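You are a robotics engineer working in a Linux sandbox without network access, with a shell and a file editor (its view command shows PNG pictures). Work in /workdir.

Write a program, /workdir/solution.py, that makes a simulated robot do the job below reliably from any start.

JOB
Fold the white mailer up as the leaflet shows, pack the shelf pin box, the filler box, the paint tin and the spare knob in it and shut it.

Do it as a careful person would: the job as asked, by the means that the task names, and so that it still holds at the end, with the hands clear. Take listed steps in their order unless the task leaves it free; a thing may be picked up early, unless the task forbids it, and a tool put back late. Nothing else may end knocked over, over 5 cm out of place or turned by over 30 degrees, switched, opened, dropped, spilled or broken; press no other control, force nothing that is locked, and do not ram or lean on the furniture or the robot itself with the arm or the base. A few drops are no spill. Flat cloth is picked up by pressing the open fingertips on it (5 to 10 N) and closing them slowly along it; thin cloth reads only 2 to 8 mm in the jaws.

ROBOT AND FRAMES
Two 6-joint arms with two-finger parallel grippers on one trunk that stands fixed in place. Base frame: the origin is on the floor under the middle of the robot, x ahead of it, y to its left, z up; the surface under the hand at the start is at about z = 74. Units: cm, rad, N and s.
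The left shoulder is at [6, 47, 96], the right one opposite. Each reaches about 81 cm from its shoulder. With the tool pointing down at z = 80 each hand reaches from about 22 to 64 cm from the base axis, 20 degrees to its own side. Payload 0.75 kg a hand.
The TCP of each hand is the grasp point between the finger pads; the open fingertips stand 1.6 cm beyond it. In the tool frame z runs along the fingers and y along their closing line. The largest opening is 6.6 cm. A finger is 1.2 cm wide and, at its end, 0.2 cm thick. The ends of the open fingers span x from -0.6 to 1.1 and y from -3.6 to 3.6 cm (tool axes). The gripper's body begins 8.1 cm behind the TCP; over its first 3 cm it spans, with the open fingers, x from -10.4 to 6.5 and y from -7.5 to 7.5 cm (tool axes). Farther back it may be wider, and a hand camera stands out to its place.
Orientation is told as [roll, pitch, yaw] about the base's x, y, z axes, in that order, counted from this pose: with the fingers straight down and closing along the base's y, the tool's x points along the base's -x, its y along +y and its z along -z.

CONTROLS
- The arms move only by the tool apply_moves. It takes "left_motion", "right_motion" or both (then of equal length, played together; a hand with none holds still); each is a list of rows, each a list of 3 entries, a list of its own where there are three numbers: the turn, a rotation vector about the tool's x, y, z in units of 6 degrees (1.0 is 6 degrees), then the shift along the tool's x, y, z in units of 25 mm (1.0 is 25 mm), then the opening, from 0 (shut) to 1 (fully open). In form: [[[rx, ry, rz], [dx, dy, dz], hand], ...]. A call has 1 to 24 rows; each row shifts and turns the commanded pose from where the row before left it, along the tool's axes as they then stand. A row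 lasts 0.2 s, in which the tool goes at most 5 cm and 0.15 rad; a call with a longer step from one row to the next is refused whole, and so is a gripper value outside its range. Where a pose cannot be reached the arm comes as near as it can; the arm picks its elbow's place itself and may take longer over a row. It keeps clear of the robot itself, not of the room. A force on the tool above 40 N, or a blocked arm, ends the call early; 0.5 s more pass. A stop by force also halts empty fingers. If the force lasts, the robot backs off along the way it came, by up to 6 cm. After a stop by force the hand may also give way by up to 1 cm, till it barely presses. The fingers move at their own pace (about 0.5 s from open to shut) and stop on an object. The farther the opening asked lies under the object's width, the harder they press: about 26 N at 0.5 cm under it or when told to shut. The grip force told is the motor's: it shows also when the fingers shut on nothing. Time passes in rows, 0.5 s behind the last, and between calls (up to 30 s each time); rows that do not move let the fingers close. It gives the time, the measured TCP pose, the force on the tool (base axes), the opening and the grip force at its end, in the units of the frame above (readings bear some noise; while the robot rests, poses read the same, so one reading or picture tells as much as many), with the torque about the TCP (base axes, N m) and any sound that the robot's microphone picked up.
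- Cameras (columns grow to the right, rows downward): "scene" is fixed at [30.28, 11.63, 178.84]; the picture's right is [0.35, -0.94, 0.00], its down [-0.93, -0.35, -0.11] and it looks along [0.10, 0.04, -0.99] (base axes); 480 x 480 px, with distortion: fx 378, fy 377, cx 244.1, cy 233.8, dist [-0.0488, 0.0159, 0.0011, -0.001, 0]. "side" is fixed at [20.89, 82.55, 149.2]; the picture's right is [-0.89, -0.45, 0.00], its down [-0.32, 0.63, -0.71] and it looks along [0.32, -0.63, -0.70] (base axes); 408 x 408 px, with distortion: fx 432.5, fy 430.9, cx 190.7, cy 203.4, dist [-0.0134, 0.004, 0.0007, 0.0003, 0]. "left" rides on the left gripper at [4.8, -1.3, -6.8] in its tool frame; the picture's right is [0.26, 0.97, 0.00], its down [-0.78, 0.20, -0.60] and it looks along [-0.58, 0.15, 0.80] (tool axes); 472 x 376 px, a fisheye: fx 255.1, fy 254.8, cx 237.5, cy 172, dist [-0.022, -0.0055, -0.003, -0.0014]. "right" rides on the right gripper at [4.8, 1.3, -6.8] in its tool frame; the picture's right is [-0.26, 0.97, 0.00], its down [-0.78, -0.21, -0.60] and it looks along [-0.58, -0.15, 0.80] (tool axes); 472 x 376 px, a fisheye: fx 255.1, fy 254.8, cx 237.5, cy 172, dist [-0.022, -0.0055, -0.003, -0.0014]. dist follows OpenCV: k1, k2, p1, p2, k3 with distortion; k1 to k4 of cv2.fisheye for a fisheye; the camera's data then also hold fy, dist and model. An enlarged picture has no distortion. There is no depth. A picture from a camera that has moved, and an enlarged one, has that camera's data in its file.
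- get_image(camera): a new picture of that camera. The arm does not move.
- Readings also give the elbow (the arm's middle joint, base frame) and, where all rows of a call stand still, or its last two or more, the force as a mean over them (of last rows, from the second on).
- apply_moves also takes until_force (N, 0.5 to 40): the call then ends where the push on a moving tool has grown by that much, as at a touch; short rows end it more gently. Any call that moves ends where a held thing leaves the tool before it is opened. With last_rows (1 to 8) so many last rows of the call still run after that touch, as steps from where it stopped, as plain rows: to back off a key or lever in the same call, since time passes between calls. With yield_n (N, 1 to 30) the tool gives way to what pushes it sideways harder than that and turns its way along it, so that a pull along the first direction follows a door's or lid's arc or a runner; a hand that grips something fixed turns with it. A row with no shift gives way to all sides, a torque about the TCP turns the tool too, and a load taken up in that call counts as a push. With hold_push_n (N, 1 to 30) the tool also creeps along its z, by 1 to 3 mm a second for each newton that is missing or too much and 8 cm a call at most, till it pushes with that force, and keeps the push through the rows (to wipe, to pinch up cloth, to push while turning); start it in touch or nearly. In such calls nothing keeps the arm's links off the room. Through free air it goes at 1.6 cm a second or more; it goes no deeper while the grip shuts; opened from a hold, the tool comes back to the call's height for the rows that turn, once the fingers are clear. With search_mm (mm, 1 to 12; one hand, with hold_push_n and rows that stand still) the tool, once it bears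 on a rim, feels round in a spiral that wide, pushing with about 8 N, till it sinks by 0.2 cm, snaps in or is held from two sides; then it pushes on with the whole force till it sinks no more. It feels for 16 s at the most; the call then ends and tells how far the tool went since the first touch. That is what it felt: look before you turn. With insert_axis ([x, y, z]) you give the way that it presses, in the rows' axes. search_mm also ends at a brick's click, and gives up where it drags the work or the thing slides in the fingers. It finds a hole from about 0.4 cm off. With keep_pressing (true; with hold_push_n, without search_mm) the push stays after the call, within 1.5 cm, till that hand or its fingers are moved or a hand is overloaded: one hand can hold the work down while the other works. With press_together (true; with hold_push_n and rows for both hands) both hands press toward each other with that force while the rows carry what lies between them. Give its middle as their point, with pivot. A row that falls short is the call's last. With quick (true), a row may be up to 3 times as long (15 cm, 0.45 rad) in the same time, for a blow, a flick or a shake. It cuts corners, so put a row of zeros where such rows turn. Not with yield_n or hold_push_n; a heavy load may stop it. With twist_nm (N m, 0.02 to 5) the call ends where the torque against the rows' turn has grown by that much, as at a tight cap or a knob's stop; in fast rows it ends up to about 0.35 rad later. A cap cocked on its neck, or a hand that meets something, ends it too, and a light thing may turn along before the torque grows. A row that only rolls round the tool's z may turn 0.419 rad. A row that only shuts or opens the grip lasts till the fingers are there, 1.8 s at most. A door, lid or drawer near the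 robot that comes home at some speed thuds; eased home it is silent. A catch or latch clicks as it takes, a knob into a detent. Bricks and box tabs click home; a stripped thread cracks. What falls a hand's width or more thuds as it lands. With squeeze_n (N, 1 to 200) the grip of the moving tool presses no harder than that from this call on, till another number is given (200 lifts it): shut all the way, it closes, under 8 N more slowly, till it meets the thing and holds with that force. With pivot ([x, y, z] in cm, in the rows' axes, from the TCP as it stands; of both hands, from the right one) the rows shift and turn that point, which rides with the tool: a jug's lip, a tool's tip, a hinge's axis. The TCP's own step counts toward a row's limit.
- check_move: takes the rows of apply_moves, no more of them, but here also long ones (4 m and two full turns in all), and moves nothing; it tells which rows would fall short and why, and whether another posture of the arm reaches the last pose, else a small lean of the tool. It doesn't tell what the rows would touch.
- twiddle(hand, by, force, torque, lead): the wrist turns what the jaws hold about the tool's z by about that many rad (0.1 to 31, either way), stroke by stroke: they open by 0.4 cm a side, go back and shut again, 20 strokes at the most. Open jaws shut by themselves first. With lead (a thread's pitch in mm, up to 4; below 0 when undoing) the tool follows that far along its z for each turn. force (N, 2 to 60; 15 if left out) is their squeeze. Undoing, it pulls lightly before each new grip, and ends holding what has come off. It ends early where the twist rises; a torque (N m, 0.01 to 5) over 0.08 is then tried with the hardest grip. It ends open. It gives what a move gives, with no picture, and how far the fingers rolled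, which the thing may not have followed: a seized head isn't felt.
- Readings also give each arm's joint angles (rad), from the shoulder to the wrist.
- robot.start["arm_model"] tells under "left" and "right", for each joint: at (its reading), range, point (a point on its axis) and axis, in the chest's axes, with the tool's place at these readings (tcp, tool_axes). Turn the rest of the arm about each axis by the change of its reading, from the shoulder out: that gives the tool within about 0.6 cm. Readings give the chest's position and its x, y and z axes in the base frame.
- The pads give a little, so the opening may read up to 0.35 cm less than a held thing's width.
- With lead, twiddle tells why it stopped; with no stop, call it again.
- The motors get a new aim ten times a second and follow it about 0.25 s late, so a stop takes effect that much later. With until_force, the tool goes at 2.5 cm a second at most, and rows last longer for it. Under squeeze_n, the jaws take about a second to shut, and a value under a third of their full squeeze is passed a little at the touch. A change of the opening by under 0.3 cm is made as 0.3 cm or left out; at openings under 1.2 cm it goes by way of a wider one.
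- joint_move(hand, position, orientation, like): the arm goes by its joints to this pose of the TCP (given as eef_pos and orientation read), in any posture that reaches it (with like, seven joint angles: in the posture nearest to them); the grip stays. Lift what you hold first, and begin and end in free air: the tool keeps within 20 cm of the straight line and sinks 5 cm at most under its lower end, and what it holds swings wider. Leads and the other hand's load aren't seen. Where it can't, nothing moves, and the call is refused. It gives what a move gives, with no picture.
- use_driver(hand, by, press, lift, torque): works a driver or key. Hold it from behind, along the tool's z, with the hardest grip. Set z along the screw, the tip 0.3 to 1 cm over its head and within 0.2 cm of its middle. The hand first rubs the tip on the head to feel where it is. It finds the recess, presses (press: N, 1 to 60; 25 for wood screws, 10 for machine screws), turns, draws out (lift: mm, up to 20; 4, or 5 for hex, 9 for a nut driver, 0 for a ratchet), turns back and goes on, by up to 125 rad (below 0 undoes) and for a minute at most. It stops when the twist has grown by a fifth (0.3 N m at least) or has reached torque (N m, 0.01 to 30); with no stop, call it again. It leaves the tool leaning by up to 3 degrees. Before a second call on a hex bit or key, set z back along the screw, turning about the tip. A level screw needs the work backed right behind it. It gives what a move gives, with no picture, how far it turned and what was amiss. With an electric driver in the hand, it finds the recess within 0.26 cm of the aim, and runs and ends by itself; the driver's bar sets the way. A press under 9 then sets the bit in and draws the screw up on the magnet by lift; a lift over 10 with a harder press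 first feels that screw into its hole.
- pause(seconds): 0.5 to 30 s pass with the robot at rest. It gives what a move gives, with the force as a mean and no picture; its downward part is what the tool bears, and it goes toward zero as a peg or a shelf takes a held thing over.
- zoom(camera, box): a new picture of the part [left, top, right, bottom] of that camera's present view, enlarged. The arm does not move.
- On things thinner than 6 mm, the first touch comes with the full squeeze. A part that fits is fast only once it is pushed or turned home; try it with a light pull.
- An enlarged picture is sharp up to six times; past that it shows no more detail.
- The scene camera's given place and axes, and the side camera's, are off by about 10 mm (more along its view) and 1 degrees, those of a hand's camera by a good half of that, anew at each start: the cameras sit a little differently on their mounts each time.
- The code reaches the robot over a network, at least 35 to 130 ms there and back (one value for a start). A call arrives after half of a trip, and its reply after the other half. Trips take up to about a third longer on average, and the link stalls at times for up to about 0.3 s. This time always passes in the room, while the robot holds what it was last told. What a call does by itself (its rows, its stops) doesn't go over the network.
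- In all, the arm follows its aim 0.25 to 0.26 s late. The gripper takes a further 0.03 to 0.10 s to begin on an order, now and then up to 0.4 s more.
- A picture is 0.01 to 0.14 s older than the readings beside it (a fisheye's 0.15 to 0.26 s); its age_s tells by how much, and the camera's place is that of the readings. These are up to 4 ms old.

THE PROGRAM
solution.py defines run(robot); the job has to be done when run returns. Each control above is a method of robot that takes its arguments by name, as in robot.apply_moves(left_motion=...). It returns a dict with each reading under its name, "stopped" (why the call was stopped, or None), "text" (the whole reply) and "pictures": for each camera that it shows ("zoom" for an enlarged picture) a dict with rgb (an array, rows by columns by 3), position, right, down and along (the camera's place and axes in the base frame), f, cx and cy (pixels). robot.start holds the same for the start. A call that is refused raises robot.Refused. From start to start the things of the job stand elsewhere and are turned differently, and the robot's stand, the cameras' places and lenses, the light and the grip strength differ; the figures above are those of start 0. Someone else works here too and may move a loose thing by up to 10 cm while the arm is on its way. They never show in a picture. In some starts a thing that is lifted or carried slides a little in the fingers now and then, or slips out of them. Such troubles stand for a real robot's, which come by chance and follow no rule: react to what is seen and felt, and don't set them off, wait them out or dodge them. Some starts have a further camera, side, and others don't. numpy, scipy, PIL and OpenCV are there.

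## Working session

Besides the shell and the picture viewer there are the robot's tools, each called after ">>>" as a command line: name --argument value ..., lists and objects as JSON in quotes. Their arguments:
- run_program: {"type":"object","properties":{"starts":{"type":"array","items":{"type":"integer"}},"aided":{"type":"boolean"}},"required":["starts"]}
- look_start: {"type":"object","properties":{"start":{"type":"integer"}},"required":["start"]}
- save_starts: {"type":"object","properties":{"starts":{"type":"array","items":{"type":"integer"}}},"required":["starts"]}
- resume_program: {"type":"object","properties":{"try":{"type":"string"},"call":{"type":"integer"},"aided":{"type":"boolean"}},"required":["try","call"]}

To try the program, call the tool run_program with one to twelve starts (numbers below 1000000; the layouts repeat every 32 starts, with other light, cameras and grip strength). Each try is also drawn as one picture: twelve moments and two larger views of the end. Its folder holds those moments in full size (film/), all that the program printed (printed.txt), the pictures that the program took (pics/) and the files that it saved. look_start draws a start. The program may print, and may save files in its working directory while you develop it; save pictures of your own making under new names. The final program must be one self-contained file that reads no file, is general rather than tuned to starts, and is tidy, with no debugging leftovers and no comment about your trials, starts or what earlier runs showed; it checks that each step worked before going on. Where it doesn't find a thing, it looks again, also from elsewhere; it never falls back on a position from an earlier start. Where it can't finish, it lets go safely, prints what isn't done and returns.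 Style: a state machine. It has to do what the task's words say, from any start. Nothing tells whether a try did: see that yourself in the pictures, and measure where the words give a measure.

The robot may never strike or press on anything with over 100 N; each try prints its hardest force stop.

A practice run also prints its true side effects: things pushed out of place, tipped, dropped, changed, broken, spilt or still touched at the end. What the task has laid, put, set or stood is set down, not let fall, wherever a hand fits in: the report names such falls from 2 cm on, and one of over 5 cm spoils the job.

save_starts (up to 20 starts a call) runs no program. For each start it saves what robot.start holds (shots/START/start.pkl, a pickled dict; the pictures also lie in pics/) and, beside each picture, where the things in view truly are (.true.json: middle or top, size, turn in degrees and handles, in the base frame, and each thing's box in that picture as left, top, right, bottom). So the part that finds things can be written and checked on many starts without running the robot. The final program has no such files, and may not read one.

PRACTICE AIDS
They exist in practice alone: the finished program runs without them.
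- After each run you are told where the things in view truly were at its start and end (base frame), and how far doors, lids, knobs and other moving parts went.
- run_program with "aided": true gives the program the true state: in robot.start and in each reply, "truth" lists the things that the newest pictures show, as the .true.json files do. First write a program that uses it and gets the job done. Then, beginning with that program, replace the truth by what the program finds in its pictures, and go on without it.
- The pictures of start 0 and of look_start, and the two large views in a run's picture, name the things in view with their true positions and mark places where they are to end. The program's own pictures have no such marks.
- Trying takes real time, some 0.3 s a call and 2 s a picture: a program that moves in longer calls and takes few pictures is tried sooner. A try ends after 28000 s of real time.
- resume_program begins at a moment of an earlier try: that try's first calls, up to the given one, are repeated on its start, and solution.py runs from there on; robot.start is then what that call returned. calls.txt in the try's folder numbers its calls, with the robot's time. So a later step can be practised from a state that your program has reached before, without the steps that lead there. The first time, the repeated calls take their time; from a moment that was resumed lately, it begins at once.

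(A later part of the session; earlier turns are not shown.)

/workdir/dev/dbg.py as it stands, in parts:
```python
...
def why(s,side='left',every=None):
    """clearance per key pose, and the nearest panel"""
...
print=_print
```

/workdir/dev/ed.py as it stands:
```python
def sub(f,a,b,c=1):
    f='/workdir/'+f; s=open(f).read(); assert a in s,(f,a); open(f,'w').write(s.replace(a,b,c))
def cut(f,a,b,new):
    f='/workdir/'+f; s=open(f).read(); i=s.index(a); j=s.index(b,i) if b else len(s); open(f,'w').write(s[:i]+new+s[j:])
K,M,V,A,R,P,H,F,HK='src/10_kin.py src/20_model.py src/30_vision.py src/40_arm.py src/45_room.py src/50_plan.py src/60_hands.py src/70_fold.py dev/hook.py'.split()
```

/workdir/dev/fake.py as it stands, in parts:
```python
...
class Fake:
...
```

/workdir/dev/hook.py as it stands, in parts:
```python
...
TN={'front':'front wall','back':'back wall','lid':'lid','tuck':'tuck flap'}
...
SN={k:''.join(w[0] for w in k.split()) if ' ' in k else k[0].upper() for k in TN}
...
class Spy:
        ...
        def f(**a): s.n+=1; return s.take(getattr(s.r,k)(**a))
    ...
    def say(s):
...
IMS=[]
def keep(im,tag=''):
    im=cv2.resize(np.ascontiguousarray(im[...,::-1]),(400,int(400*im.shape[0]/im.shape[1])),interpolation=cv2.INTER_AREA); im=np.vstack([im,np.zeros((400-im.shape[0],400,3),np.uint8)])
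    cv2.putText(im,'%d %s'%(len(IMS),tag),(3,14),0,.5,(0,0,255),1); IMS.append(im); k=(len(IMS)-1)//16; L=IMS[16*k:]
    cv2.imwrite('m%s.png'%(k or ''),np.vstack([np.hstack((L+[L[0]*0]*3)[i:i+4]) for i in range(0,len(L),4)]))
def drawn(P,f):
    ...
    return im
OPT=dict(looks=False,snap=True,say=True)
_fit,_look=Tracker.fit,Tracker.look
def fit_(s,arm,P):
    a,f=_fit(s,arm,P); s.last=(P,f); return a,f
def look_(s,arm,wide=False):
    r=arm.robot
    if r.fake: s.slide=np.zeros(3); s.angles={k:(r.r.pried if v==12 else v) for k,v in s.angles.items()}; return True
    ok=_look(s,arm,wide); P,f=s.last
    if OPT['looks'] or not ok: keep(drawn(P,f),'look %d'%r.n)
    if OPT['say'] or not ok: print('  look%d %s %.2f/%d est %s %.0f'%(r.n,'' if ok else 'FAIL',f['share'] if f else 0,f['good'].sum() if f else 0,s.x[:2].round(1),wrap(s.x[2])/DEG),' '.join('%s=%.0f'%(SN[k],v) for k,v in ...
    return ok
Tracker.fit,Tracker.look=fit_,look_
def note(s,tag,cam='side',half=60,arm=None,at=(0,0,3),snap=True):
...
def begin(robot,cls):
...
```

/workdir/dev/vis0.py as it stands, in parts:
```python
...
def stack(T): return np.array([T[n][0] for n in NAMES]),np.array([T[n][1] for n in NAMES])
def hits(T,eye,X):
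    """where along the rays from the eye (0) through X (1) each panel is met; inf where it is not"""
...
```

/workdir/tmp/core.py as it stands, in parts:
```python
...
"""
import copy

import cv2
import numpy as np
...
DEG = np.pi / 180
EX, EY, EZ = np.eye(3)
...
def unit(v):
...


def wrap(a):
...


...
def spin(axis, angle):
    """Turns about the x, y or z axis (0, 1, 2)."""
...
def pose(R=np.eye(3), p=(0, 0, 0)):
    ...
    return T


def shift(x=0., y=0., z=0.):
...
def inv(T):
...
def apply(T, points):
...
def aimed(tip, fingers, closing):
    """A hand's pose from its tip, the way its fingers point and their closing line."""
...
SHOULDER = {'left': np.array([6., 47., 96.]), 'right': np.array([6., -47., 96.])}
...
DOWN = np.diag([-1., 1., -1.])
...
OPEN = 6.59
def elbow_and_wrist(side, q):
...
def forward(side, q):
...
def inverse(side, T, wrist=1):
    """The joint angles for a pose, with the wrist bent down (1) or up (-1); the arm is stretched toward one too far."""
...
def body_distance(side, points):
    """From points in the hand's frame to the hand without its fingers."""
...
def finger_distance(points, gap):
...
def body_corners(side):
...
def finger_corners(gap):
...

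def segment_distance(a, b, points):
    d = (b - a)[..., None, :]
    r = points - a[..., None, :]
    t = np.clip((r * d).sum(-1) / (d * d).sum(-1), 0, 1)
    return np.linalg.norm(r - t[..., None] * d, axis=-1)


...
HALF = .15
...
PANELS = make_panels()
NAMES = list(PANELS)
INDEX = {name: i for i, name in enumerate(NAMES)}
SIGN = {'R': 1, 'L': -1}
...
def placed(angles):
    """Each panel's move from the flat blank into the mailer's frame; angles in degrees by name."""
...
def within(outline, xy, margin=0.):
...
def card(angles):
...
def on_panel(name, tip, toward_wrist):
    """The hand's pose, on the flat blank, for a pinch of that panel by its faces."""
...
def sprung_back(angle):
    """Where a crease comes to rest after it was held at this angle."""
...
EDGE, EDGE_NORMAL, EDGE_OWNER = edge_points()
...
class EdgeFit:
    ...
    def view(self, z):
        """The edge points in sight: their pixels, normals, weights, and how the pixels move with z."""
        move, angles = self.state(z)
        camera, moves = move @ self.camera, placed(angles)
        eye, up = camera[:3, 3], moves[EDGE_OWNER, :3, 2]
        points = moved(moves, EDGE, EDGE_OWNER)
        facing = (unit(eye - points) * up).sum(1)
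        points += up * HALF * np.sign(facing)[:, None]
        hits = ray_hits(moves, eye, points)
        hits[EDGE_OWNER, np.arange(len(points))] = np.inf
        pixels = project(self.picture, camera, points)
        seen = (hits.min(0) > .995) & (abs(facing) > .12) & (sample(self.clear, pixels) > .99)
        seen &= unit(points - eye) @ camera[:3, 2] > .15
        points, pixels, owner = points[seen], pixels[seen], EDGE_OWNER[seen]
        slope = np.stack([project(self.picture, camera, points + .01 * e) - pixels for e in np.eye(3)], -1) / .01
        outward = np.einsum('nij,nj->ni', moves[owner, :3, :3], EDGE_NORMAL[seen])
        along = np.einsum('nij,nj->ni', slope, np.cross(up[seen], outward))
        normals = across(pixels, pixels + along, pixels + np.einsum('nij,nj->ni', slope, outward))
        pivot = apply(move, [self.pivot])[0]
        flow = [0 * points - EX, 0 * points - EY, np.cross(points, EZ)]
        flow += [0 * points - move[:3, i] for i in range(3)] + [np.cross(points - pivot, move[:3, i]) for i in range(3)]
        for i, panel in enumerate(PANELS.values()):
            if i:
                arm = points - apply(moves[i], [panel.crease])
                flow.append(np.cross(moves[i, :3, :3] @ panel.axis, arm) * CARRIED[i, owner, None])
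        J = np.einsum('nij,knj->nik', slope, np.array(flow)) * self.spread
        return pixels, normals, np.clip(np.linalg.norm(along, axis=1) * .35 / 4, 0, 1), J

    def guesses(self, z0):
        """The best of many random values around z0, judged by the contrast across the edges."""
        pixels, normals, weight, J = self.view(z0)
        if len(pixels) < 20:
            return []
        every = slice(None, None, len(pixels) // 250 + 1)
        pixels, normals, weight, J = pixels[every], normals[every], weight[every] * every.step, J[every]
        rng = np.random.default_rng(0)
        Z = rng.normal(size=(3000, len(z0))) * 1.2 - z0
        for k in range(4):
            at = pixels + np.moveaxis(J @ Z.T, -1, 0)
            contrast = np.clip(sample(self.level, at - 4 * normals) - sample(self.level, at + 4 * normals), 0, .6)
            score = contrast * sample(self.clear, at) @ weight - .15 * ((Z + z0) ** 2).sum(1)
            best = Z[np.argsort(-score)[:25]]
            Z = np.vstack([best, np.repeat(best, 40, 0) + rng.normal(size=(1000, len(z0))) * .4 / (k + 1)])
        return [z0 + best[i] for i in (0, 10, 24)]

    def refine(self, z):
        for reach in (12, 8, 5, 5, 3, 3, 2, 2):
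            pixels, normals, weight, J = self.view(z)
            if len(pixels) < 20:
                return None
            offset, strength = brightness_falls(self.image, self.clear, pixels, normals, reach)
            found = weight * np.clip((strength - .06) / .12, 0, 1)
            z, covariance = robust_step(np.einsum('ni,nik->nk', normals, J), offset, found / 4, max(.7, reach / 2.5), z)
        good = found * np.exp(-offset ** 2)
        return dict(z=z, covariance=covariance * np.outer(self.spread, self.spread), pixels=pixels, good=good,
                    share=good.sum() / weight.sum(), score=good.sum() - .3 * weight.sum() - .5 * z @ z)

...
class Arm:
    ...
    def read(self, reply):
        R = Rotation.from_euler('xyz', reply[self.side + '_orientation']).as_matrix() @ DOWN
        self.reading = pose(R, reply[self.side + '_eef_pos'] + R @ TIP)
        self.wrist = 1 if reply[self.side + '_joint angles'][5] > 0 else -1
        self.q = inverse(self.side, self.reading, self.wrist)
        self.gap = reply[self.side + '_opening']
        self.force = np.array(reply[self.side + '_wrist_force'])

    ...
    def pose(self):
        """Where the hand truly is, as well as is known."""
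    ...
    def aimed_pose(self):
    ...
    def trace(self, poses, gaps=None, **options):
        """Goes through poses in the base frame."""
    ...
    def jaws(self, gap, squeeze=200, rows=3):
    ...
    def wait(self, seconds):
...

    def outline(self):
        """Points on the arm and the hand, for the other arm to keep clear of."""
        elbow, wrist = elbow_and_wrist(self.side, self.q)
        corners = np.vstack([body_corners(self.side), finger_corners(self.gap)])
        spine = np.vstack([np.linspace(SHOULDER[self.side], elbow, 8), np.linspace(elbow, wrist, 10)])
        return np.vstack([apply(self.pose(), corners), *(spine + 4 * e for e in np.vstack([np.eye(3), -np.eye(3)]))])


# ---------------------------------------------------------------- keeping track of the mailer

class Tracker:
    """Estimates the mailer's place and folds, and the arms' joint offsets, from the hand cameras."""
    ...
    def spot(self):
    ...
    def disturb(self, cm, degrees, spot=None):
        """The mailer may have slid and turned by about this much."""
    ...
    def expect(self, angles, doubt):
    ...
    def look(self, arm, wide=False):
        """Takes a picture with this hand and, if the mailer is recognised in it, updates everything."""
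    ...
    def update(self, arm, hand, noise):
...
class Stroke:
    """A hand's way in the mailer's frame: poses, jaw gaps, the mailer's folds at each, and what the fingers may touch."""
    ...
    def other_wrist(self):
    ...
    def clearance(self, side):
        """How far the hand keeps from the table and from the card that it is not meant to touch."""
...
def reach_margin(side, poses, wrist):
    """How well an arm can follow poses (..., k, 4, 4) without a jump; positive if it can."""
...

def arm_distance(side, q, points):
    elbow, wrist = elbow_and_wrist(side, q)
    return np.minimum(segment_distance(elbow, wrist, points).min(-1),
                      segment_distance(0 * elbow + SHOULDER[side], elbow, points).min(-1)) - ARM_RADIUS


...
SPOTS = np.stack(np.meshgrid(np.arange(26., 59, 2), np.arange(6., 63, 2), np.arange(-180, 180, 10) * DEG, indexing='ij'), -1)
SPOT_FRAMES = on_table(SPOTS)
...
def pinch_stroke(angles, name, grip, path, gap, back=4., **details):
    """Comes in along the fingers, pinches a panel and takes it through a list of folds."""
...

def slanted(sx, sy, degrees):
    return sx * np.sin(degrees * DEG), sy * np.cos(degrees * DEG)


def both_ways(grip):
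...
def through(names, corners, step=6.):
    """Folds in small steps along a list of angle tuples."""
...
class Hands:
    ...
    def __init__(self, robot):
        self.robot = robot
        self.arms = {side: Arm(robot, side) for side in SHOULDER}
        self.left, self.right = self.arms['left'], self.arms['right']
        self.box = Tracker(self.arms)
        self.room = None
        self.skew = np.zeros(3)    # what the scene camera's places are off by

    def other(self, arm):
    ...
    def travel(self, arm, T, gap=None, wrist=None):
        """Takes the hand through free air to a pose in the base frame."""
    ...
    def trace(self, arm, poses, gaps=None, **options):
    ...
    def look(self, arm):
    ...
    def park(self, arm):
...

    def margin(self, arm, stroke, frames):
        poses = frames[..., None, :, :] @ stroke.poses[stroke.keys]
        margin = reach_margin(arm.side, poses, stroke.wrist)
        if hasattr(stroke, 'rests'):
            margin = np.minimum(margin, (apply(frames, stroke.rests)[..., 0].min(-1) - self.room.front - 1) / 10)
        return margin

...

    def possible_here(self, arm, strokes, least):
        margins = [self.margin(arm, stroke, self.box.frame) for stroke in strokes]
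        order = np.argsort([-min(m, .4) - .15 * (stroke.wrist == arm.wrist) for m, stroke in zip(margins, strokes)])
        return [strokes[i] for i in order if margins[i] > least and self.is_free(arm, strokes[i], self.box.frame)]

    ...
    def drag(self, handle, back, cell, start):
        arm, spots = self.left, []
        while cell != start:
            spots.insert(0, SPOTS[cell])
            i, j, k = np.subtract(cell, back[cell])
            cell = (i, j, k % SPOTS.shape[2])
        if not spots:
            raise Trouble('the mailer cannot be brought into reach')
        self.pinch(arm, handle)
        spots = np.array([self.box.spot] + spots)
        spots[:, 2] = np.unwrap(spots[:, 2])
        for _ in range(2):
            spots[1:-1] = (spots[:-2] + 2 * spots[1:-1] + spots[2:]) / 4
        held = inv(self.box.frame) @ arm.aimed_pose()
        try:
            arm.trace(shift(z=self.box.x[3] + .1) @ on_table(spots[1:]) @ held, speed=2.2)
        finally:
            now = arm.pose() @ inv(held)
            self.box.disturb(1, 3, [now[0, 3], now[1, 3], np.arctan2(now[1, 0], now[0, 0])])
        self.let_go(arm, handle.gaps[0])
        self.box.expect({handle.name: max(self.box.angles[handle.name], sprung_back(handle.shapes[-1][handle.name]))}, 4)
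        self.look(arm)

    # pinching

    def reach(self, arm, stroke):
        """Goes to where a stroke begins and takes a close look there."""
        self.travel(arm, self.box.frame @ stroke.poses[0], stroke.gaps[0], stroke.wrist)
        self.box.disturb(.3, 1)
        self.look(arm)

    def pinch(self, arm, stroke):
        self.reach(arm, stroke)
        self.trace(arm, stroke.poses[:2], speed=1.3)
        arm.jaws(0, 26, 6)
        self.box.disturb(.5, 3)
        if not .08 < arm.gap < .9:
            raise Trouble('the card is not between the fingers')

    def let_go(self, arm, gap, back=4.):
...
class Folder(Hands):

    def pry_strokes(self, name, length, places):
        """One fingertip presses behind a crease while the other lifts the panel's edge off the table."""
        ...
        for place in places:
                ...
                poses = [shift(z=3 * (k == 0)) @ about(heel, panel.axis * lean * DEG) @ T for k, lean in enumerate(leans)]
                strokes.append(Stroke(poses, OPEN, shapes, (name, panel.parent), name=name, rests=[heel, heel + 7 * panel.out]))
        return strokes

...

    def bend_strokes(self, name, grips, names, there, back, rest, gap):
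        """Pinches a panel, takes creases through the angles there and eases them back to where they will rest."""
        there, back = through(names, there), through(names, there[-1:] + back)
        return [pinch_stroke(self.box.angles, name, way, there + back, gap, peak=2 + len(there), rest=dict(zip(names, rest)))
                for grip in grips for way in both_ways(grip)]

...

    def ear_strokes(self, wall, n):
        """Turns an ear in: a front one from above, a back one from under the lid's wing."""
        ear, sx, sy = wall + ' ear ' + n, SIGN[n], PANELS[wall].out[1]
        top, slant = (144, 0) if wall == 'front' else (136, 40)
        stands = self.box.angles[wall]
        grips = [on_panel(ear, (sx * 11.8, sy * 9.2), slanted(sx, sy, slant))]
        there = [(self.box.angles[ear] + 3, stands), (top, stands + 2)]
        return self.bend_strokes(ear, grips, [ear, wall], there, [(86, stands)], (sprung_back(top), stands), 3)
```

View /workdir/runs/039_start29/m.png

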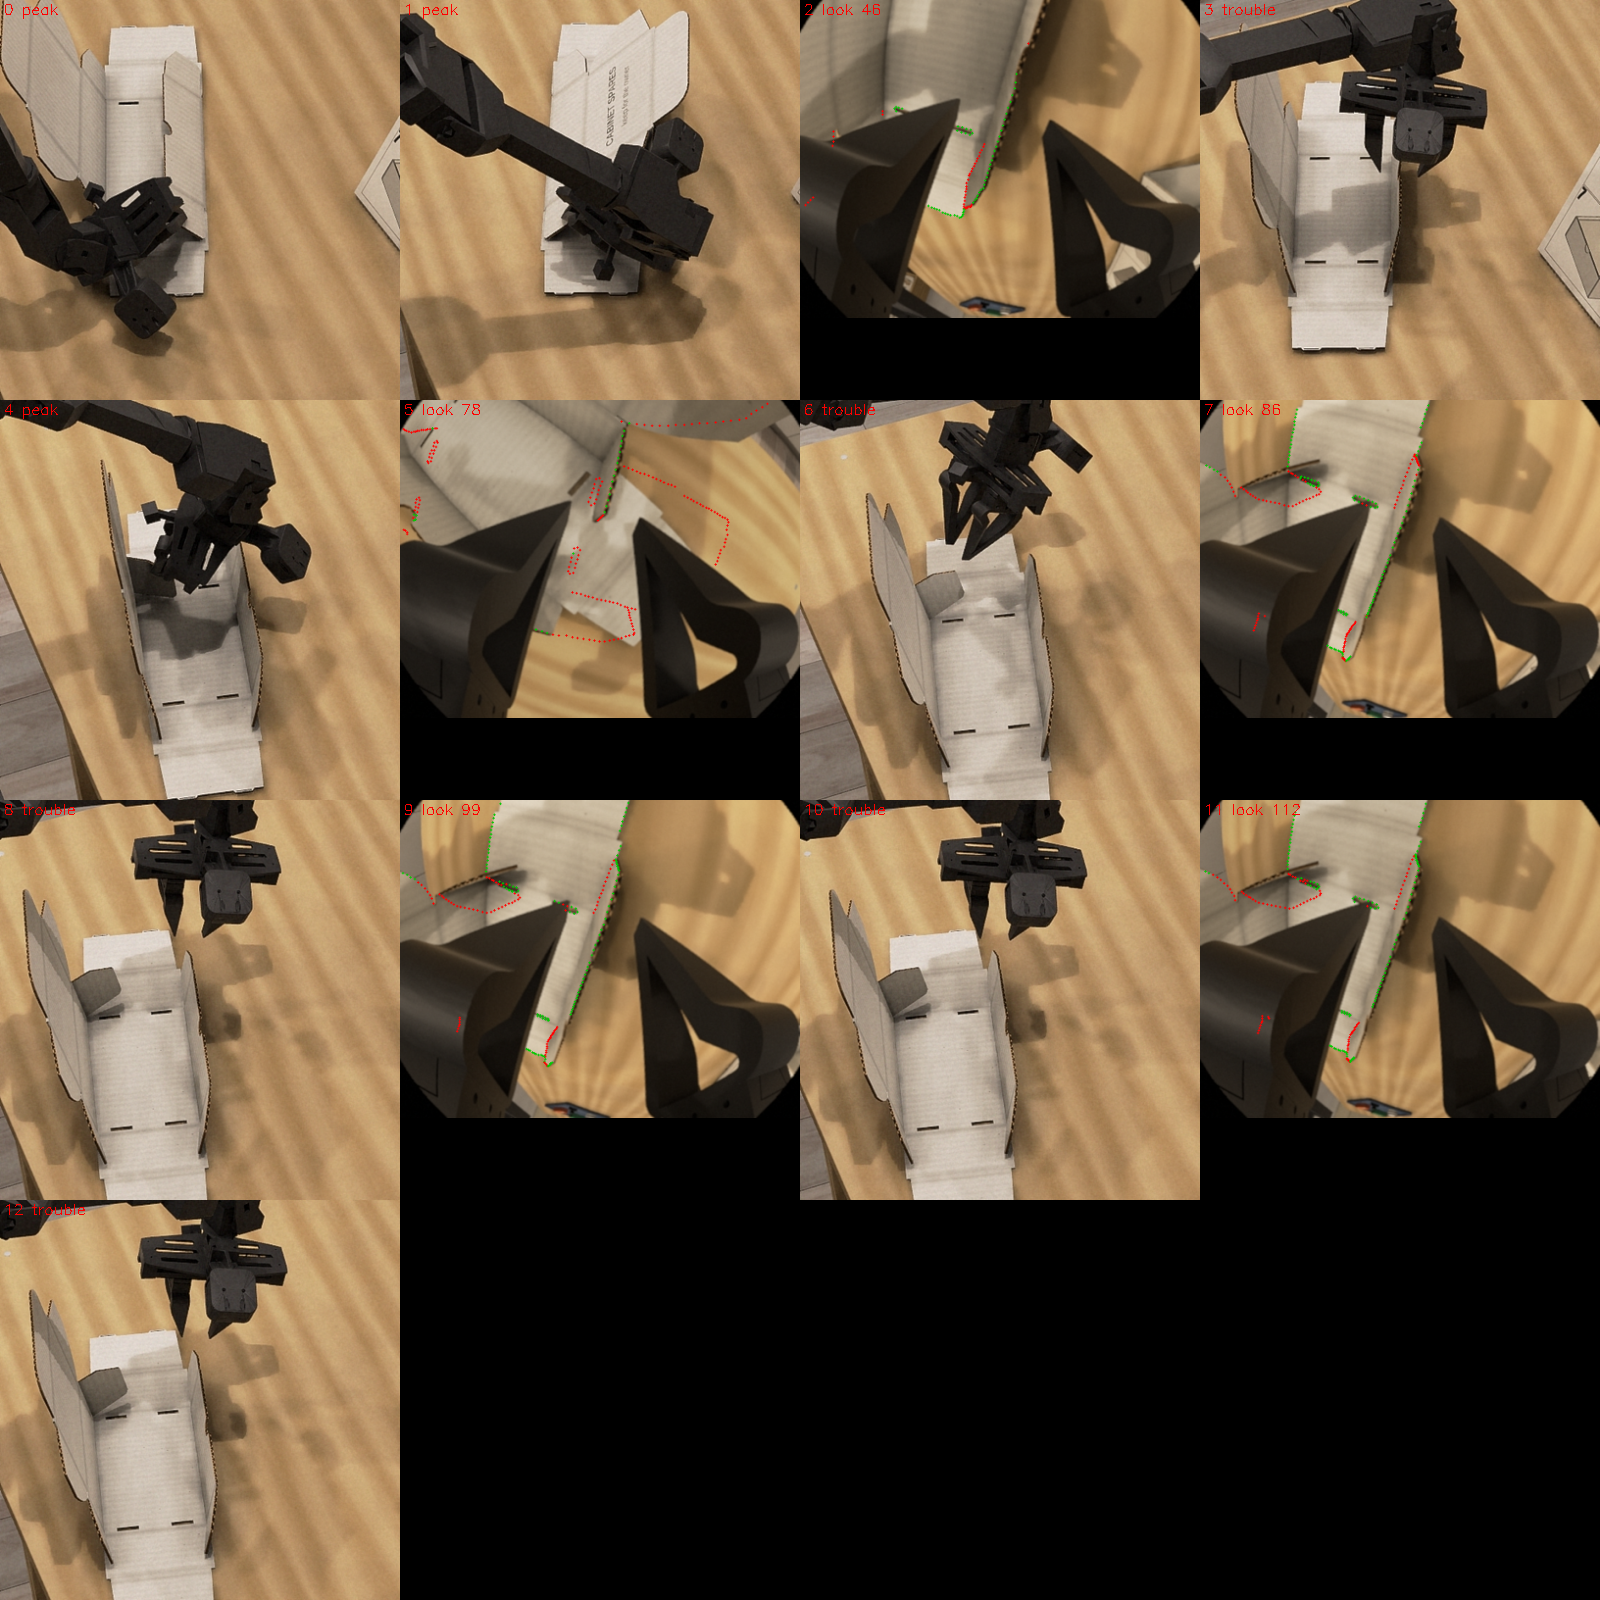

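```bash
cd /workdir
python - <<'EOF'
exec(open('/workdir/dev/ed.py').read())
# vision
sub(V,'''        seen &= unit(points - eye) @ camera[:3, 2] > .15
''','''        outward = np.einsum('nij,nj->ni', moves[EDGE_OWNER, :3, :3], EDGE_NORMAL)
        seen &= unit(points - eye) @ camera[:3, 2] > .15
        seen &= np.isinf(hits.min(0)) | ((unit(eye - points) * outward).sum(1) > .2)    # over card, only the dark cut shows
''')
sub(V,'''        points, pixels, owner = points[seen], pixels[seen], EDGE_OWNER[seen]
''','''        points, pixels, owner, outward = points[seen], pixels[seen], EDGE_OWNER[seen], outward[seen]
''')
sub(V,'''        outward = np.einsum('nij,nj->ni', moves[owner, :3, :3], EDGE_NORMAL[seen])
''','')
sub(V,"0, 1), J\n","0, 1), J, owner\n")
sub(V,"pixels, normals, weight, J = self.view(z0)","pixels, normals, weight, J, _ = self.view(z0)")
sub(V,"pixels, normals, weight, J = self.view(z)","pixels, normals, weight, J, owner = self.view(z)")
sub(V,"pixels=pixels, good=good,","pixels=pixels, good=good, weight=weight, owner=owner,")
# arm outline as a function
cut(A,'    def outline(self):','\n\n# ---------------------------------------------------------------- keeping track','''    def outline(self):
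        return arm_outline(self.side, self.q + self.offset, self.gap)
''')
sub(K,'def segment_distance(','''def arm_outline(side, q, gap):
    """Points on an arm and its hand, for the other arm to keep clear of."""
    elbow, wrist = elbow_and_wrist(side, q)
    corners = np.vstack([body_corners(side), finger_corners(gap)])
    spine = np.vstack([np.linspace(SHOULDER[side], elbow, 8), np.linspace(elbow, wrist, 10)])
    return np.vstack([apply(forward(side, q), corners), *(spine + 4 * e for e in np.vstack([np.eye(3), -np.eye(3)]))])


def segment_distance(''')
sub(P,'        self.wrist = 1\n','        self.wrist = 1\n        self.holds = None    # points where the right hand may hold the mailer down meanwhile\n')
sub(P,'def arm_distance(','''def hold_poses(points):
    """Poses (..., k, 4, 4) in which the right fingertips press on points (..., n, 3), leaning more or less."""
    away, leans = points - SHOULDER['right'], np.array([15, 30, 38, 45]) * DEG
    R = spin(2, np.arctan2(away[..., 1:2], away[..., :1])) @ DOWN @ spin(1, -leans)
    return pose(R, points[..., None, :] + .5 * np.sin(leans)[:, None] * EZ).reshape(*points.shape[:-2], -1, 4, 4)


def arm_distance(''')
cut(H,'    def margin(self, arm, stroke, frames):','    def possible_here(','''    def hold_margins(self, holds, frames):
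        poses = hold_poses(apply(frames, holds))
        margins = reach_margin('right', poses[..., None, :, :], 1)
        return poses, np.minimum(margins, (poses[..., 0, 3] - self.room.front - 1) / 10)

    def margin(self, arm, stroke, frames):
        poses = frames[..., None, :, :] @ stroke.poses[stroke.keys]
        margin = reach_margin(arm.side, poses, stroke.wrist)
        if hasattr(stroke, 'rests'):
            margin = np.minimum(margin, (apply(frames, stroke.rests)[..., 0].min(-1) - self.room.front - 1) / 10)
        if stroke.holds is not None:
            margin = np.minimum(margin, self.hold_margins(stroke.holds, frames)[1].max(-1))
        return margin

    def keeps_from(self, arm, stroke, frame, points):
        q = inverse(arm.side, frame @ stroke.poses[stroke.keys], stroke.wrist)
        local = apply(inv(forward(arm.side, q)), points)
        return min(body_distance(arm.side, local).min(), finger_distance(local, OPEN).min(),
                   arm_distance(arm.side, q, points).min())

    def best_hold(self, stroke, frame):
        """The right hand's best pose for holding the mailer down during a stroke of the left; None if there is none."""
        poses, margins = self.hold_margins(stroke.holds, frame)
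        things = np.vstack([self.room.points, apply(frame, card(stroke.shapes[0]))])
        for i in np.argsort(-np.minimum(margins, .3), kind='stable'):
            if (margins[i] > 0 and body_distance('right', apply(inv(poses[i]), things)).min() > .8
                    and self.keeps_from(self.left, stroke, frame, arm_outline('right', inverse('right', poses[i]), 0)) > 2):
                return poses[i]
        return None

    def is_free(self, arm, stroke, frame):
        q = inverse(arm.side, frame @ stroke.poses[stroke.keys], stroke.wrist)
        return (self.keeps_from(arm, stroke, frame, self.room.points) > 1.5
                and all(arm_distance(arm.side, q[i], apply(frame, card(stroke.shapes[k]))) > 1
                        for i, k in enumerate(stroke.keys))
                and (stroke.holds is None or self.best_hold(stroke, frame) is not None))

''')
sub(H,"        self.room = None\n","        self.room = None\n        self.holding = False\n")
sub(H,'''        self.pinch(arm, handle)
        spots =''','''        self.release()
        self.pinch(arm, handle)
        spots =''')
cut(H,'    # pinching','    def pinch(self','''    # holding and pinching

    def hold(self, stroke):
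        """The right hand presses the mailer onto the table."""
        arm, T = self.right, self.best_hold(stroke, self.box.frame)
        T = inv(self.box.frame) @ T
        self.travel(arm, shift(z=3.5) @ self.box.frame @ T, 0, 1)
        self.box.look(arm)
        self.trace(arm, [shift(z=1) @ T])
        self.trace(arm, [T], push=9, speed=.4)
        self.holding = True
        self.note('held', arm=arm, snap=False)

    def release(self):
        arm = self.right
        if self.holding:
            arm.push, self.holding = 0., False
            arm.line(shift(z=5) @ arm.aimed_pose())
            self.box.disturb(.5, 2)
            self.park(arm)

    def reach(self, arm, stroke):
        """Goes to where a stroke begins and takes a close look there."""
        if self.holding and self.keeps_from(arm, stroke, self.box.frame, self.right.outline()) < 1.5:
            self.release()
        self.travel(arm, self.box.frame @ stroke.poses[0], stroke.gaps[0], stroke.wrist)
        if stroke.holds is not None and not self.holding:
            self.hold(stroke)
        self.box.disturb(.3, 1)
        self.look(arm)

''')
sub(F,'def bend_strokes(self, name, grips, names, there, back, rest, gap):','def bend_strokes(self, name, grips, names, there, back, rest, gap, **details):')
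sub(F,'rest=dict(zip(names, rest)))','rest=dict(zip(names, rest)), **details)')
sub(F,"(sprung_back(top), stands), 3)","(sprung_back(top), stands), 3, holds=self.holds(n))")
sub(F,'    def ear_strokes(','''    def holds(self, n):
        """Where the mailer can be held down at the end opposite to side n."""
        far, sx = 'LR'[n == 'L'], -SIGN[n]
        if self.box.angles['outer ' + far] > 80:
            return np.array([(sx * 8.2, y, 6.1) for y in (-1, -3)])
        return np.array([(sx * x, y, 2 * HALF) for x in (12.5, 17, 19.5) for y in (0, -3, 3)])

    def ear_strokes(''')
open('/workdir/'+F,'a').write('''
    def roll_strokes(self, n):
        """The inner finger takes a side's raised edge up, over the ears and down; the outer one backs the wall."""
        sx, angles = SIGN[n], self.box.angles
        names = ['outer ' + n, 'top ' + n, 'inner ' + n]
        start = [angles[name] for name in names]
        corners = [start, (max(start[0], 8), 25, 27), (max(start[0], 40), 32, 32), (70, 35, 35), (90, 38, 38),
                   (90, 55, 55), (90, 70, 70), (90, 78, 82)]
        shapes, poses, gaps = [{**angles, **step} for step in through(names, corners, 5)], [], []
        for shape in shapes:
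            turned = sum(shape[name] for name in names)
            lean = np.interp(turned, (110, 180), (40, 0)) * DEG
            fingers, closing = np.array([-sx * np.sin(lean), 0, -np.cos(lean)]), np.array([sx * np.cos(lean), 0, -np.sin(lean)])
            edge, face = apply(placed(shape)[INDEX[names[2]]], [(sx * 20.99, -.5, 0), (sx * 18.7, -.5, 0)])
            tip = edge + 2.2 * fingers + 1.3 * closing if turned < 73 else face + .2 * np.clip((200 - turned) / 40, 0, 1) * closing
            tip[2] = max(tip[2], .5)
            gaps.append(min(np.interp(turned, (75, 140), (0, OPEN)), np.interp(turned, (180, 225), (12, 9.05)) - sx * tip[0] + 99 * (turned < 180)))
            poses.append(aimed(tip + gaps[-1] / 2 * closing, fingers, closing))
        return [Stroke([shift(1.5 * sx, 0, 2) @ way[0], shift(x=sx) @ way[0], *way], [0, 0] + gaps, [angles] * 2 + shapes,
                       names + ['front ear ' + n, 'back ear ' + n], name=names[2], holds=self.holds(n))
                for way in both_ways(np.array(poses))]

    def roll(self, stroke):
        arm, box = self.left, self.box
        self.reach(arm, stroke)
        for part in np.array_split(np.arange(len(stroke.poses)), 8):
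            self.trace(arm, stroke.poses[part], stroke.gaps[part], speed=1)
            self.note('roll ' + '/'.join('%.0f' % stroke.shapes[part[-1]][k] for k in stroke.touch[:3]))
        shut = shift(x=(8.5 - abs(stroke.poses[-1, 0, 3])) * np.sign(stroke.poses[-1, 0, 3])) @ stroke.poses[-1]
        self.trace(arm, [shut], .9, speed=.3, squeeze_n=30)
        arm.jaws(0, 30, 6)
        self.note('squeezed')
        self.let_go(arm, 3, 7)
        box.expect(dict.fromkeys(stroke.touch, 90), 4)
        self.look(arm)
''')
# hook: dump looks, lean on truth
cut(HK,'def look_(','Tracker.fit,Tracker.look=','''DUMP=open('looks.pkl','wb')
def look_(s,arm,wide=False):
    r=arm.robot
    if r.fake: s.slide=np.zeros(3); s.angles={k:(r.r.pried if v==12 else v) for k,v in s.angles.items()}; return True
    ok=_look(s,arm,wide); P,f=s.last
    if OPT['looks'] or not ok: keep(drawn(P,f),'look %d'%r.n)
    T={k:v for k,v in r.angles().items() if 'white mailer '+TN[k] in r.fresh}
    if OPT['say'] or not ok: print('  look%d%s %s %.2f/%d est %s %.0f'%(r.n,arm.side[0],'' if ok else 'FAIL',f['share'] if f else 0,f['good'].sum() if f else 0,s.x[:2].round(1),wrap(s.x[2])/DEG),' '.join('%s=%.0f'%(SN[k],v) for k,v in s.angles.items() if (abs(v-T.get(k,v))>3 if T else abs(v)>1.5)),r.say())
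    rec=dict(s.args,truth=T,n=r.n,side=arm.side,frame=s.was,spot=r.spot() if 'white mailer' in r.fresh else None)
    if OPT['truth'] and T:
        bad=any(abs(s.angles[k]-v)>6 for k,v in T.items()); s.expect(T,1.5)
        if not ok or bad:
            if not ok and 'white mailer' in r.fresh: s.disturb(.8,2,r.spot())
            pic=arm.picture; arm.picture=lambda:P; ok=_look(s,arm); del arm.picture; print('    with truth',ok,'%.2f'%(s.last[1] or {'share':0})['share']); s.expect(T,1.5); ok=True
    pickle.dump(rec,DUMP); DUMP.flush()
    return ok
''')
sub(HK,"a,f=_fit(s,arm,P); s.last=(P,f);","s.was=s.frame; a,f=_fit(s,arm,P); s.last=(P,f); s.args=dict(picture=P,camera=a.camera,pivot=a.pivot,angles=dict(a.angles),spread=a.spread);")
sub(HK,"OPT=dict(looks=False,","OPT=dict(truth=True,looks=False,")
sub(HK,"def keep(im,tag=''):\n    im=cv2.resize(np.ascontiguousarray(im[...,::-1]),(400,int(400*im.shape[0]/im.shape[1])),interpolation=cv2.INTER_AREA); im=np.vstack([im,np.zeros((400-im.shape[0],400,3),np.uint8)])","def keep(im,tag=''):\n    im=cv2.resize(np.ascontiguousarray(im[...,::-1]),(300,int(300*im.shape[0]/im.shape[1])),interpolation=cv2.INTER_AREA); im=np.vstack([im,np.zeros((300-im.shape[0],300,3),np.uint8)])")
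EOF
cat > dev/t14.py <<'EOF'
exec(open('/workdir/dev/dbg.py').read())
import sys
def line(tag,M,st):
    ms=np.where(st>0,M,-1); ok=(ms>.1).sum((0,1)); c=np.unravel_index(ms.argmax(),ms.shape)
    print('%-16s'%tag,'%.2f'%ms.max(),'%4d'%ok.sum(),''.join('.' if k==0 else '+' if k<8 else '#' for k in ok),SPOTS[c]/[1,1,DEG]); return ms
def best(j,S,room=.1):
    S=[s for s in S if s.clearance('left')>room]; S+=[s.other_wrist() for s in S]
    return np.max([j.margin(j.left,s,SPOT_FRAMES) for s in S],0)
if __name__=='__main__':
  for start in(29,0,5):
    j=begin(Fake(start),Folder); print('front',j.room.front,'tray',j.room.tray)
    for n,done in(('L',0),('R',0),('R',1)):
        A={**dict.fromkeys(NAMES[1:],0.),'front':82,'back':80}
        if done: A.update({k+' L':90 for k in('outer','top','inner','front ear','back ear')})
        j.box.angles=A; st=j.room.margin(A,SPOT_FRAMES); L=[]
        for wall in('back','front'): L.append(line(wall+' ear '+n,best(j,j.ear_strokes(wall,n)),st)); A[wall+' ear '+n]=80
        L.append(line('pry',best(j,j.pry_strokes('inner '+n,5.68,(0,))),st))
        A['inner '+n]=20; S=j.roll_strokes(n)
        if start==29 and n=='L':
            for s in S: print(why(s))
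        L.append(line('roll',best(j,S),st)); line('ALL',np.min(L,0),st)
EOF
cat src/[1-8]*.py > tmp/core.py; time python dev/t14.py 2>&1 | cut -c1-200
```

```text
begin TRUE [46.4, 25.6, 74.1] -66 
front 28.5 tray [ 47.   -14.     2.62]
back ear L       0.02    0 .................................... [ 56.  20. -90.]
front ear L      0.38  533 #############++++................... [  46.   16. -120.]
Traceback (most recent call last):
  File "/workdir/dev/t14.py", line 17, in <module>
    L.append(line('pry',best(j,j.pry_strokes('inner '+n,5.68,(0,))),st))
                        ~~~~^^^^^^^^^^^^^^^^^^^^^^^^^^^^^^^^^^^^^^^
  File "/workdir/dev/t14.py", line 8, in best
    return np.max([j.margin(j.left,s,SPOT_FRAMES) for s in S],0)
           ~~~~~~^^^^^^^^^^^^^^^^^^^^^^^^^^^^^^^^^^^^^^^^^^^^^^^
ValueError: zero-size array to reduction operation maximum which has no identity
real	0m12.290s
user	0m8.227s
sys	0m3.584s
```

```bash
cd /workdir && python - <<'EOF'
exec(open('/workdir/dev/ed.py').read())
sub(F,"def pry_strokes(self, name, length, places):","def pry_strokes(self, name, length, places, brushed=()):")
sub(F,"(name, panel.parent), name=name, rests","(name, panel.parent, *brushed), name=name, rests")
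sub('dev/t14.py',"j.pry_strokes('inner '+n,5.68,(0,))","j.pry_strokes('inner '+n,5.68,(0,),('outer '+n,'front ear '+n,'back ear '+n))")
EOF
cat src/[1-8]*.py > tmp/core.py
cat > dev/t15.py <<'EOF'
__name__='x'
exec(open('/workdir/dev/t14.py').read())
j=begin(Fake(29),Folder)
A={**dict.fromkeys(NAMES[1:],0.),'front':82,'back':80}; j.box.angles=A; st=j.room.margin(A,SPOT_FRAMES)
for n in 'LR':
  ear='back ear '+n; sx=SIGN[n]
  for tip,lam in(((11.8,9.2),40),((11.8,9.2),46),((12.2,8.6),42),((12.2,8.6),48)):
   for top in(125,136):
    for f,g in enumerate(both_ways(on_panel(ear,(sx*tip[0],tip[1]),slanted(sx,1,lam)))):
        s=pinch_stroke(A,ear,g,through((ear,'back'),[(3,80),(top,82)]),3,holds=j.holds(n))
        if f==1: print(n,tip,lam,top,' '.join(why(s).split()[1::2]))
        for t in(s,s.other_wrist()):
            M=j.margin(j.left,t,SPOT_FRAMES)
            if M.max()>.1: line('f%d w%d c%.1f'%(f,t.wrist,t.clearance('left')),M,st)
EOF
python dev/t15.py 2>&1 | cut -c1-200
```

```text
begin TRUE [46.4, 25.6, 74.1] -66 
L (11.8, 9.2) 40 125 2:1.6f:wL 5:1.8f:wL 9:2.7f:wL 12:2.6b:T 16:2.1b:T 19:1.6b:T 23:0.7b:T
L (11.8, 9.2) 40 136 2:1.6f:wL 6:2.0f:wL 10:2.8b:T 13:2.5b:T 17:2.0b:T 21:1.1b:T 25:0.3b:L
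L (11.8, 9.2) 46 125 2:2.3f:wL 5:2.5f:wL 9:3.4f:wL 12:2.4b:feL 16:1.7b:F 19:1.2b:F 23:1.4b:F
L (11.8, 9.2) 46 136 2:2.3f:wL 6:2.7f:wL 10:3.5b:feL 13:2.0b:feL 17:1.7b:F 21:1.0b:F 25:0.5b:L
L (12.2, 8.6) 42 125 2:2.4b:wL 5:2.6b:wL 9:3.2b:wL 12:2.6b:feL 16:2.0b:F 19:1.4b:F 23:1.2b:T
L (12.2, 8.6) 42 136 2:2.4b:wL 6:2.7b:wL 10:3.5b:wL 13:2.3b:feL 17:1.9b:F 21:1.1b:F 25:0.3b:L
L (12.2, 8.6) 48 125 2:3.2b:wL 5:3.3b:wL 9:3.6f:oL 12:2.0b:feL 16:1.4b:F 19:0.8b:F 23:0.6b:F
f1 w-1 c0.0      0.12   28 ........++++++...................... [  36.   32. -100.]
L (12.2, 8.6) 48 136 2:3.2b:wL 6:3.4f:oL 10:2.9b:feL 13:1.7b:feL 17:1.4b:F 21:0.1b:F 25:0.8b:L
f1 w-1 c0.1      0.12   21 ........++++++...................... [  36.   32. -100.]
R (11.8, 9.2) 40 125 2:0.1b:wR 5:1.2b:wR 9:2.7b:wR 12:3.4b:wR 16:3.8f:L 19:3.3b:L 23:1.8b:L
f1 w1 c0.1       0.36  255 ......................########...... [38. 16. 80.]
R (11.8, 9.2) 40 136 2:0.1b:wR 6:1.6b:wR 10:2.9b:wR 13:3.6b:wR 17:3.7f:L 21:2.6b:L 25:0.4b:L
f1 w1 c0.1       0.36  255 ......................########...... [38. 16. 80.]
R (11.8, 9.2) 46 125 2:0.7b:wR 5:1.7b:wR 9:3.3b:wR 12:4.0f:wR 16:3.6f:F 19:3.5f:F 23:1.0b:F
f1 w1 c0.7       0.34  208 ......................+#######+..... [38. 18. 80.]
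R (11.8, 9.2) 46 136 2:0.7b:wR 6:2.1b:wR 10:3.7b:wR 13:3.9f:feR 17:3.8f:F 21:2.6b:F 25:-0.3b:F
f1 w1 c-0.3      0.34  206 ......................+######+...... [38. 18. 80.]
R (12.2, 8.6) 42 125 2:0.5b:wR 5:1.5b:wR 9:3.1b:wR 12:3.7f:oR 16:3.5f:F 19:3.4f:F 23:1.4b:F
f1 w1 c0.5       0.37  226 ......................+#######+..... [38. 18. 80.]
R (12.2, 8.6) 42 136 2:0.5b:wR 6:1.9b:wR 10:3.5b:wR 13:3.8f:oR 17:3.6f:F 21:3.0b:F 25:-0.0b:F
f1 w1 c-0.0      0.37  227 ......................+#######...... [38. 18. 80.]
R (12.2, 8.6) 48 125 2:1.5b:wR 5:2.2b:wR 9:3.6f:oR 12:3.0f:feR 16:2.7f:F 19:2.6f:F 23:0.7b:F
f1 w1 c0.7       0.32  176 ......................+######+...... [38. 20. 80.]
R (12.2, 8.6) 48 136 2:1.5b:wR 6:2.6b:wR 10:3.7f:oR 13:2.9f:feR 17:2.8f:F 21:2.3b:F 25:-1.1b:F
f1 w1 c-1.1      0.33  176 ......................+######+...... [38. 20. 80.]
```

```bash
cd /workdir && python - <<'EOF'
exec(open('/workdir/dev/ed.py').read())
sub(H,'def slanted(','''def bearing(name, point, shape, R, gap=0.):
    """The pose, turned as R, in which one finger just bears on a panel's underside near a point of the flat blank."""
    move, panel = placed(shape)[INDEX[name]], PANELS[name]
    normal, shifts = -move[:3, 2], np.arange(0, 4, .07)
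    near = np.stack(np.meshgrid(*[np.arange(-4, 4.1, .25)] * 2), -1).reshape(-1, 2) + point
    near = (apply(move, np.insert(near[within(panel.outline, near)], 2, 0, 1)) - apply(move, [(*point, 0)])) @ R
    blocked = finger_distance(near - shifts[:, None, None] * (normal @ R), 0).min(-1) < .05
    tip = apply(move, [(*point, 0)])[0] + normal * shifts[blocked].max(initial=0)
    return pose(R, tip)


def leaning(lean, azimuth, roll):
    """A hand's turn, in degrees: its wrist leans toward the azimuth, and without a roll the depth camera is uppermost."""
    return spin(2, azimuth * DEG) @ spin(1, lean * DEG) @ spin(0, np.pi) @ spin(2, roll * DEG)


def slanted(''')
cut(F,'    def ear_strokes(','    def roll_strokes(','''    def ear_strokes(self, wall, n):
        """The shut fingers push an ear round, well past square, and go back with it."""
        ear, sx, sy = wall + ' ear ' + n, SIGN[n], PANELS[wall].out[1]
        shapes = [{**self.box.angles, **step} for step in through([ear], [self.box.angles[ear], 153], 9)]
        ways = [((25, -60), (25, 20))] if wall == 'front' else [((45, -10), (33, end)) for end in (25, 50)]
        strokes = []
        for (first, last), roll in itertools.product(ways, (0, 60, -60)):
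            poses = []
            for shape in shapes:
                lean, azimuth = np.add(first, np.subtract(last, first) * shape[ear] / 153)
                R = leaning(lean, 90 - sx * (90 + sy * azimuth), roll)
                poses.append(bearing(ear, (sx * 12.1, sy * 7.7), shape, R))
            aside = shift(*placed(shapes[0])[INDEX[ear], :3, 2] * -.8) @ poses[0]
            back = [k for k in range(len(shapes) - 1, -1, -1) if shapes[k][ear] > 70]
            after = {**shapes[0], ear: 88}
            strokes.append(Stroke([aside @ shift(z=-5), aside, *poses, *(poses[k] for k in back), poses[back[-1]] @ shift(z=-6)], 0,
                                  shapes[:1] * 2 + shapes + [shapes[k] for k in back] + [after], (ear,),
                                  name=ear, peak=2 + len(poses), rest={ear: 86}, holds=self.holds(n)))
        return strokes

    def sweep(self, stroke):
        arm, box = self.left, self.box
        self.reach(arm, stroke)
        self.trace(arm, stroke.poses[:stroke.peak], 0, speed=1.5)
        arm.wait(5)
        self.note('peak')
        self.trace(arm, stroke.poses[stroke.peak:], 0)
        box.disturb(.5, 3)
        box.expect(stroke.rest, 8)
        self.look(arm)

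''')
sub(K,'import copy\n','import copy\nimport itertools\n')
EOF
cat src/[1-8]*.py > tmp/core.py
cat > dev/t15.py <<'EOF'
__name__='x'
exec(open('/workdir/dev/t14.py').read())
import time
j=begin(Fake(29),Folder)
A={**dict.fromkeys(NAMES[1:],0.),'front':82,'back':80}; j.box.angles=A; st=j.room.margin(A,SPOT_FRAMES)
for n in 'LR':
  for wall in('back','front'):
    t0=time.time(); S=j.ear_strokes(wall,n); print(time.time()-t0)
    for f,s in enumerate(S):
        print(n,wall,f,' '.join(why(s).split()[::2]))
        if s.clearance('left')>-.2:
          for t in(s,s.other_wrist()):
            M=j.margin(j.left,t,SPOT_FRAMES)
            if M.max()>.1: line('   w%d c%.1f'%(t.wrist,t.clearance('left')),M,st)
    A[wall+' ear '+n]=85
print(S[0].poses[:,:3,3].round(1).tolist())
EOF
python dev/t15.py 2>&1 | cut -c1-400
```

```text
begin TRUE [46.4, 25.6, 74.1] -66 
0.263430118560791
L back 0 0:5.1f:wL 5:2.0b:wL 10:2.1b:wL 14:0.5b:wL 19:-0.9b:wL 24:-0.4b:wL 29:1.3b:wL
L back 1 0:4.9f:wL 5:0.7b:wL 10:-0.0b:wL 14:0.8b:wL 19:0.2b:wL 24:0.6b:wL 29:0.6b:wL
   w1 c-0.2      0.06    0 .................................... [ 38.  32. -70.]
   w-1 c-0.2     0.28  125 .......####......................... [  42.   22. -100.]
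L back 2 0:5.2f:wL 5:2.0f:wL 10:1.0b:wL 14:0.2b:wL 19:-1.0b:wL 24:-0.5b:wL 29:0.6b:wL
L back 3 0:5.1f:wL 5:2.1b:wL 10:2.8f:oL 14:2.3b:wL 19:0.9b:feL 24:1.3b:feL 29:2.7b:wL
   w1 c0.9       0.19   27 .......##........................... [  40.   30. -110.]
   w-1 c0.9      0.14   15 .......+#........................... [  38.   28. -110.]
L back 4 0:4.9f:wL 5:0.9b:wL 10:1.0b:wL 14:1.7b:wL 19:1.3b:wL 24:1.6b:wL 29:1.2b:wL
   w1 c0.9       0.06    0 .................................... [ 36.  36. -90.]
   w-1 c0.9      0.14   14 .......+#........................... [  38.   28. -110.]
L back 5 0:5.2f:wL 5:2.2f:wL 10:1.8b:wL 14:1.3b:wL 19:0.7b:wL 24:1.0b:wL 29:1.5b:wL
   w1 c0.6       0.18   25 .......##+.......................... [  38.   30. -110.]
   w-1 c0.6      0.13   15 .......+#+.......................... [  38.   28. -110.]
0.1103661060333252
L front 0 0:5.6f:F 5:2.6f:oL 10:2.9f:oL 14:2.3b:wL 19:1.5b:wL 24:1.5b:wL 29:2.9b:wL
   w1 c1.5       0.30  228 ..+#####+........................... [  46.   18. -130.]
   w-1 c1.5      0.13   33 .....+##+........................... [  38.   32. -110.]
L front 1 0:5.4f:F 5:2.6f:oL 10:3.0f:oL 14:2.4f:beL 19:1.7f:F 24:2.2f:F 29:3.0f:beL
   w1 c1.5       0.09    0 .................................... [ 50.   6. -30.]
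   w-1 c1.5      0.12   33 .....+##+........................... [  38.   32. -110.]
L front 2 0:5.9f:F 5:2.6f:oL 10:2.4b:wL 14:-0.1b:wL 19:0.7b:L 24:0.2b:L 29:0.7b:wL
   w1 c-0.1      0.31  228 ..+#####+........................... [  46.   18. -130.]
   w-1 c-0.1     0.13   29 .....+##............................ [  38.   32. -110.]
0.2536628246307373
R back 0 0:5.1f:wR 5:2.0b:wR 10:2.1b:wR 14:0.5b:wR 19:-0.9b:wR 24:-0.4b:wR 29:1.3b:wR
R back 1 0:5.2f:wR 5:2.0f:wR 10:1.0b:wR 14:0.2b:wR 19:-1.0b:wR 24:-0.5b:wR 29:0.6b:wR
R back 2 0:4.9f:wR 5:0.7b:wR 10:-0.0b:wR 14:0.8b:wR 19:0.2b:wR 24:0.6b:wR 29:0.6b:wR
   w1 c-0.2      0.37  302 ......................########+..... [38. 12. 70.]
   w-1 c-0.2     0.35  231 .......................#######+..... [38. 12. 70.]
R back 3 0:5.1f:wR 5:2.1b:wR 10:2.8f:oR 14:2.3b:wR 19:1.3b:wR 24:1.7b:wR 29:2.7b:wR
   w1 c1.2       0.36  194 .......................######+...... [42. 16. 70.]
   w-1 c1.2      0.22   92 .........................#####+..... [38. 16. 80.]
R back 4 0:5.2f:wR 5:2.2f:wR 10:1.8b:wR 14:1.3b:wR 19:0.7b:wR 24:1.0b:wR 29:1.5b:wR
   w1 c0.6       0.21  115 ......................+####+........ [38. 30. 70.]
   w-1 c0.6      0.19   69 .........................#####+..... [44. 24. 90.]
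R back 5 0:4.9f:wR 5:0.9b:wR 10:1.0b:wR 14:1.7b:wR 19:1.3b:wR 24:1.6b:wR 29:1.2b:wR
   w1 c0.9       0.37  262 ......................+#######+..... [38. 12. 70.]
   w-1 c0.9      0.22   97 .........................#####+..... [38. 16. 80.]
0.11225390434265137
R front 0 0:5.6f:F 5:2.6f:oR 10:2.9f:oR 14:2.3b:wR 19:1.5b:wR 24:1.5b:wR 29:2.9b:wR
   w1 c1.5       0.28  105 .........................####++..... [40. 20. 80.]
R front 1 0:5.9f:F 5:2.6f:oR 10:2.4b:wR 14:-0.1b:wR 19:0.7b:L 24:0.2b:L 29:0.7b:wR
R front 2 0:5.4f:F 5:2.6f:oR 10:3.0f:oR 14:2.4f:beR 19:1.7f:F 24:2.2f:F 29:3.0f:beR
   w1 c1.5       0.28  137 ........................+#####+..... [40. 20. 80.]
[[13.2, -9.5, 6.7], [12.1, -7.6, 2.2], [12.1, -6.8, 2.3], [12.2, -6.2, 2.4], [12.2, -5.6, 2.4], [12.1, -5.0, 2.5], [12.0, -4.4, 2.6], [11.7, -3.9, 2.7], [11.3, -3.4, 2.8], [10.9, -3.0, 2.8], [10.4, -2.6, 2.9], [10.0, -2.4, 2.9], [9.4, -2.2, 2.9], [8.9, -2.1, 2.9], [8.4, -2.1, 2.9], [7.8, -2.1, 2.9], [7.3, -2.3, 2.9], [6.9, -2.5, 2.9], [6.4, -2.7, 2.8], [6.0, -3.1, 2.8], [5.6, -3.4, 2.8], [5.6, -3.
```

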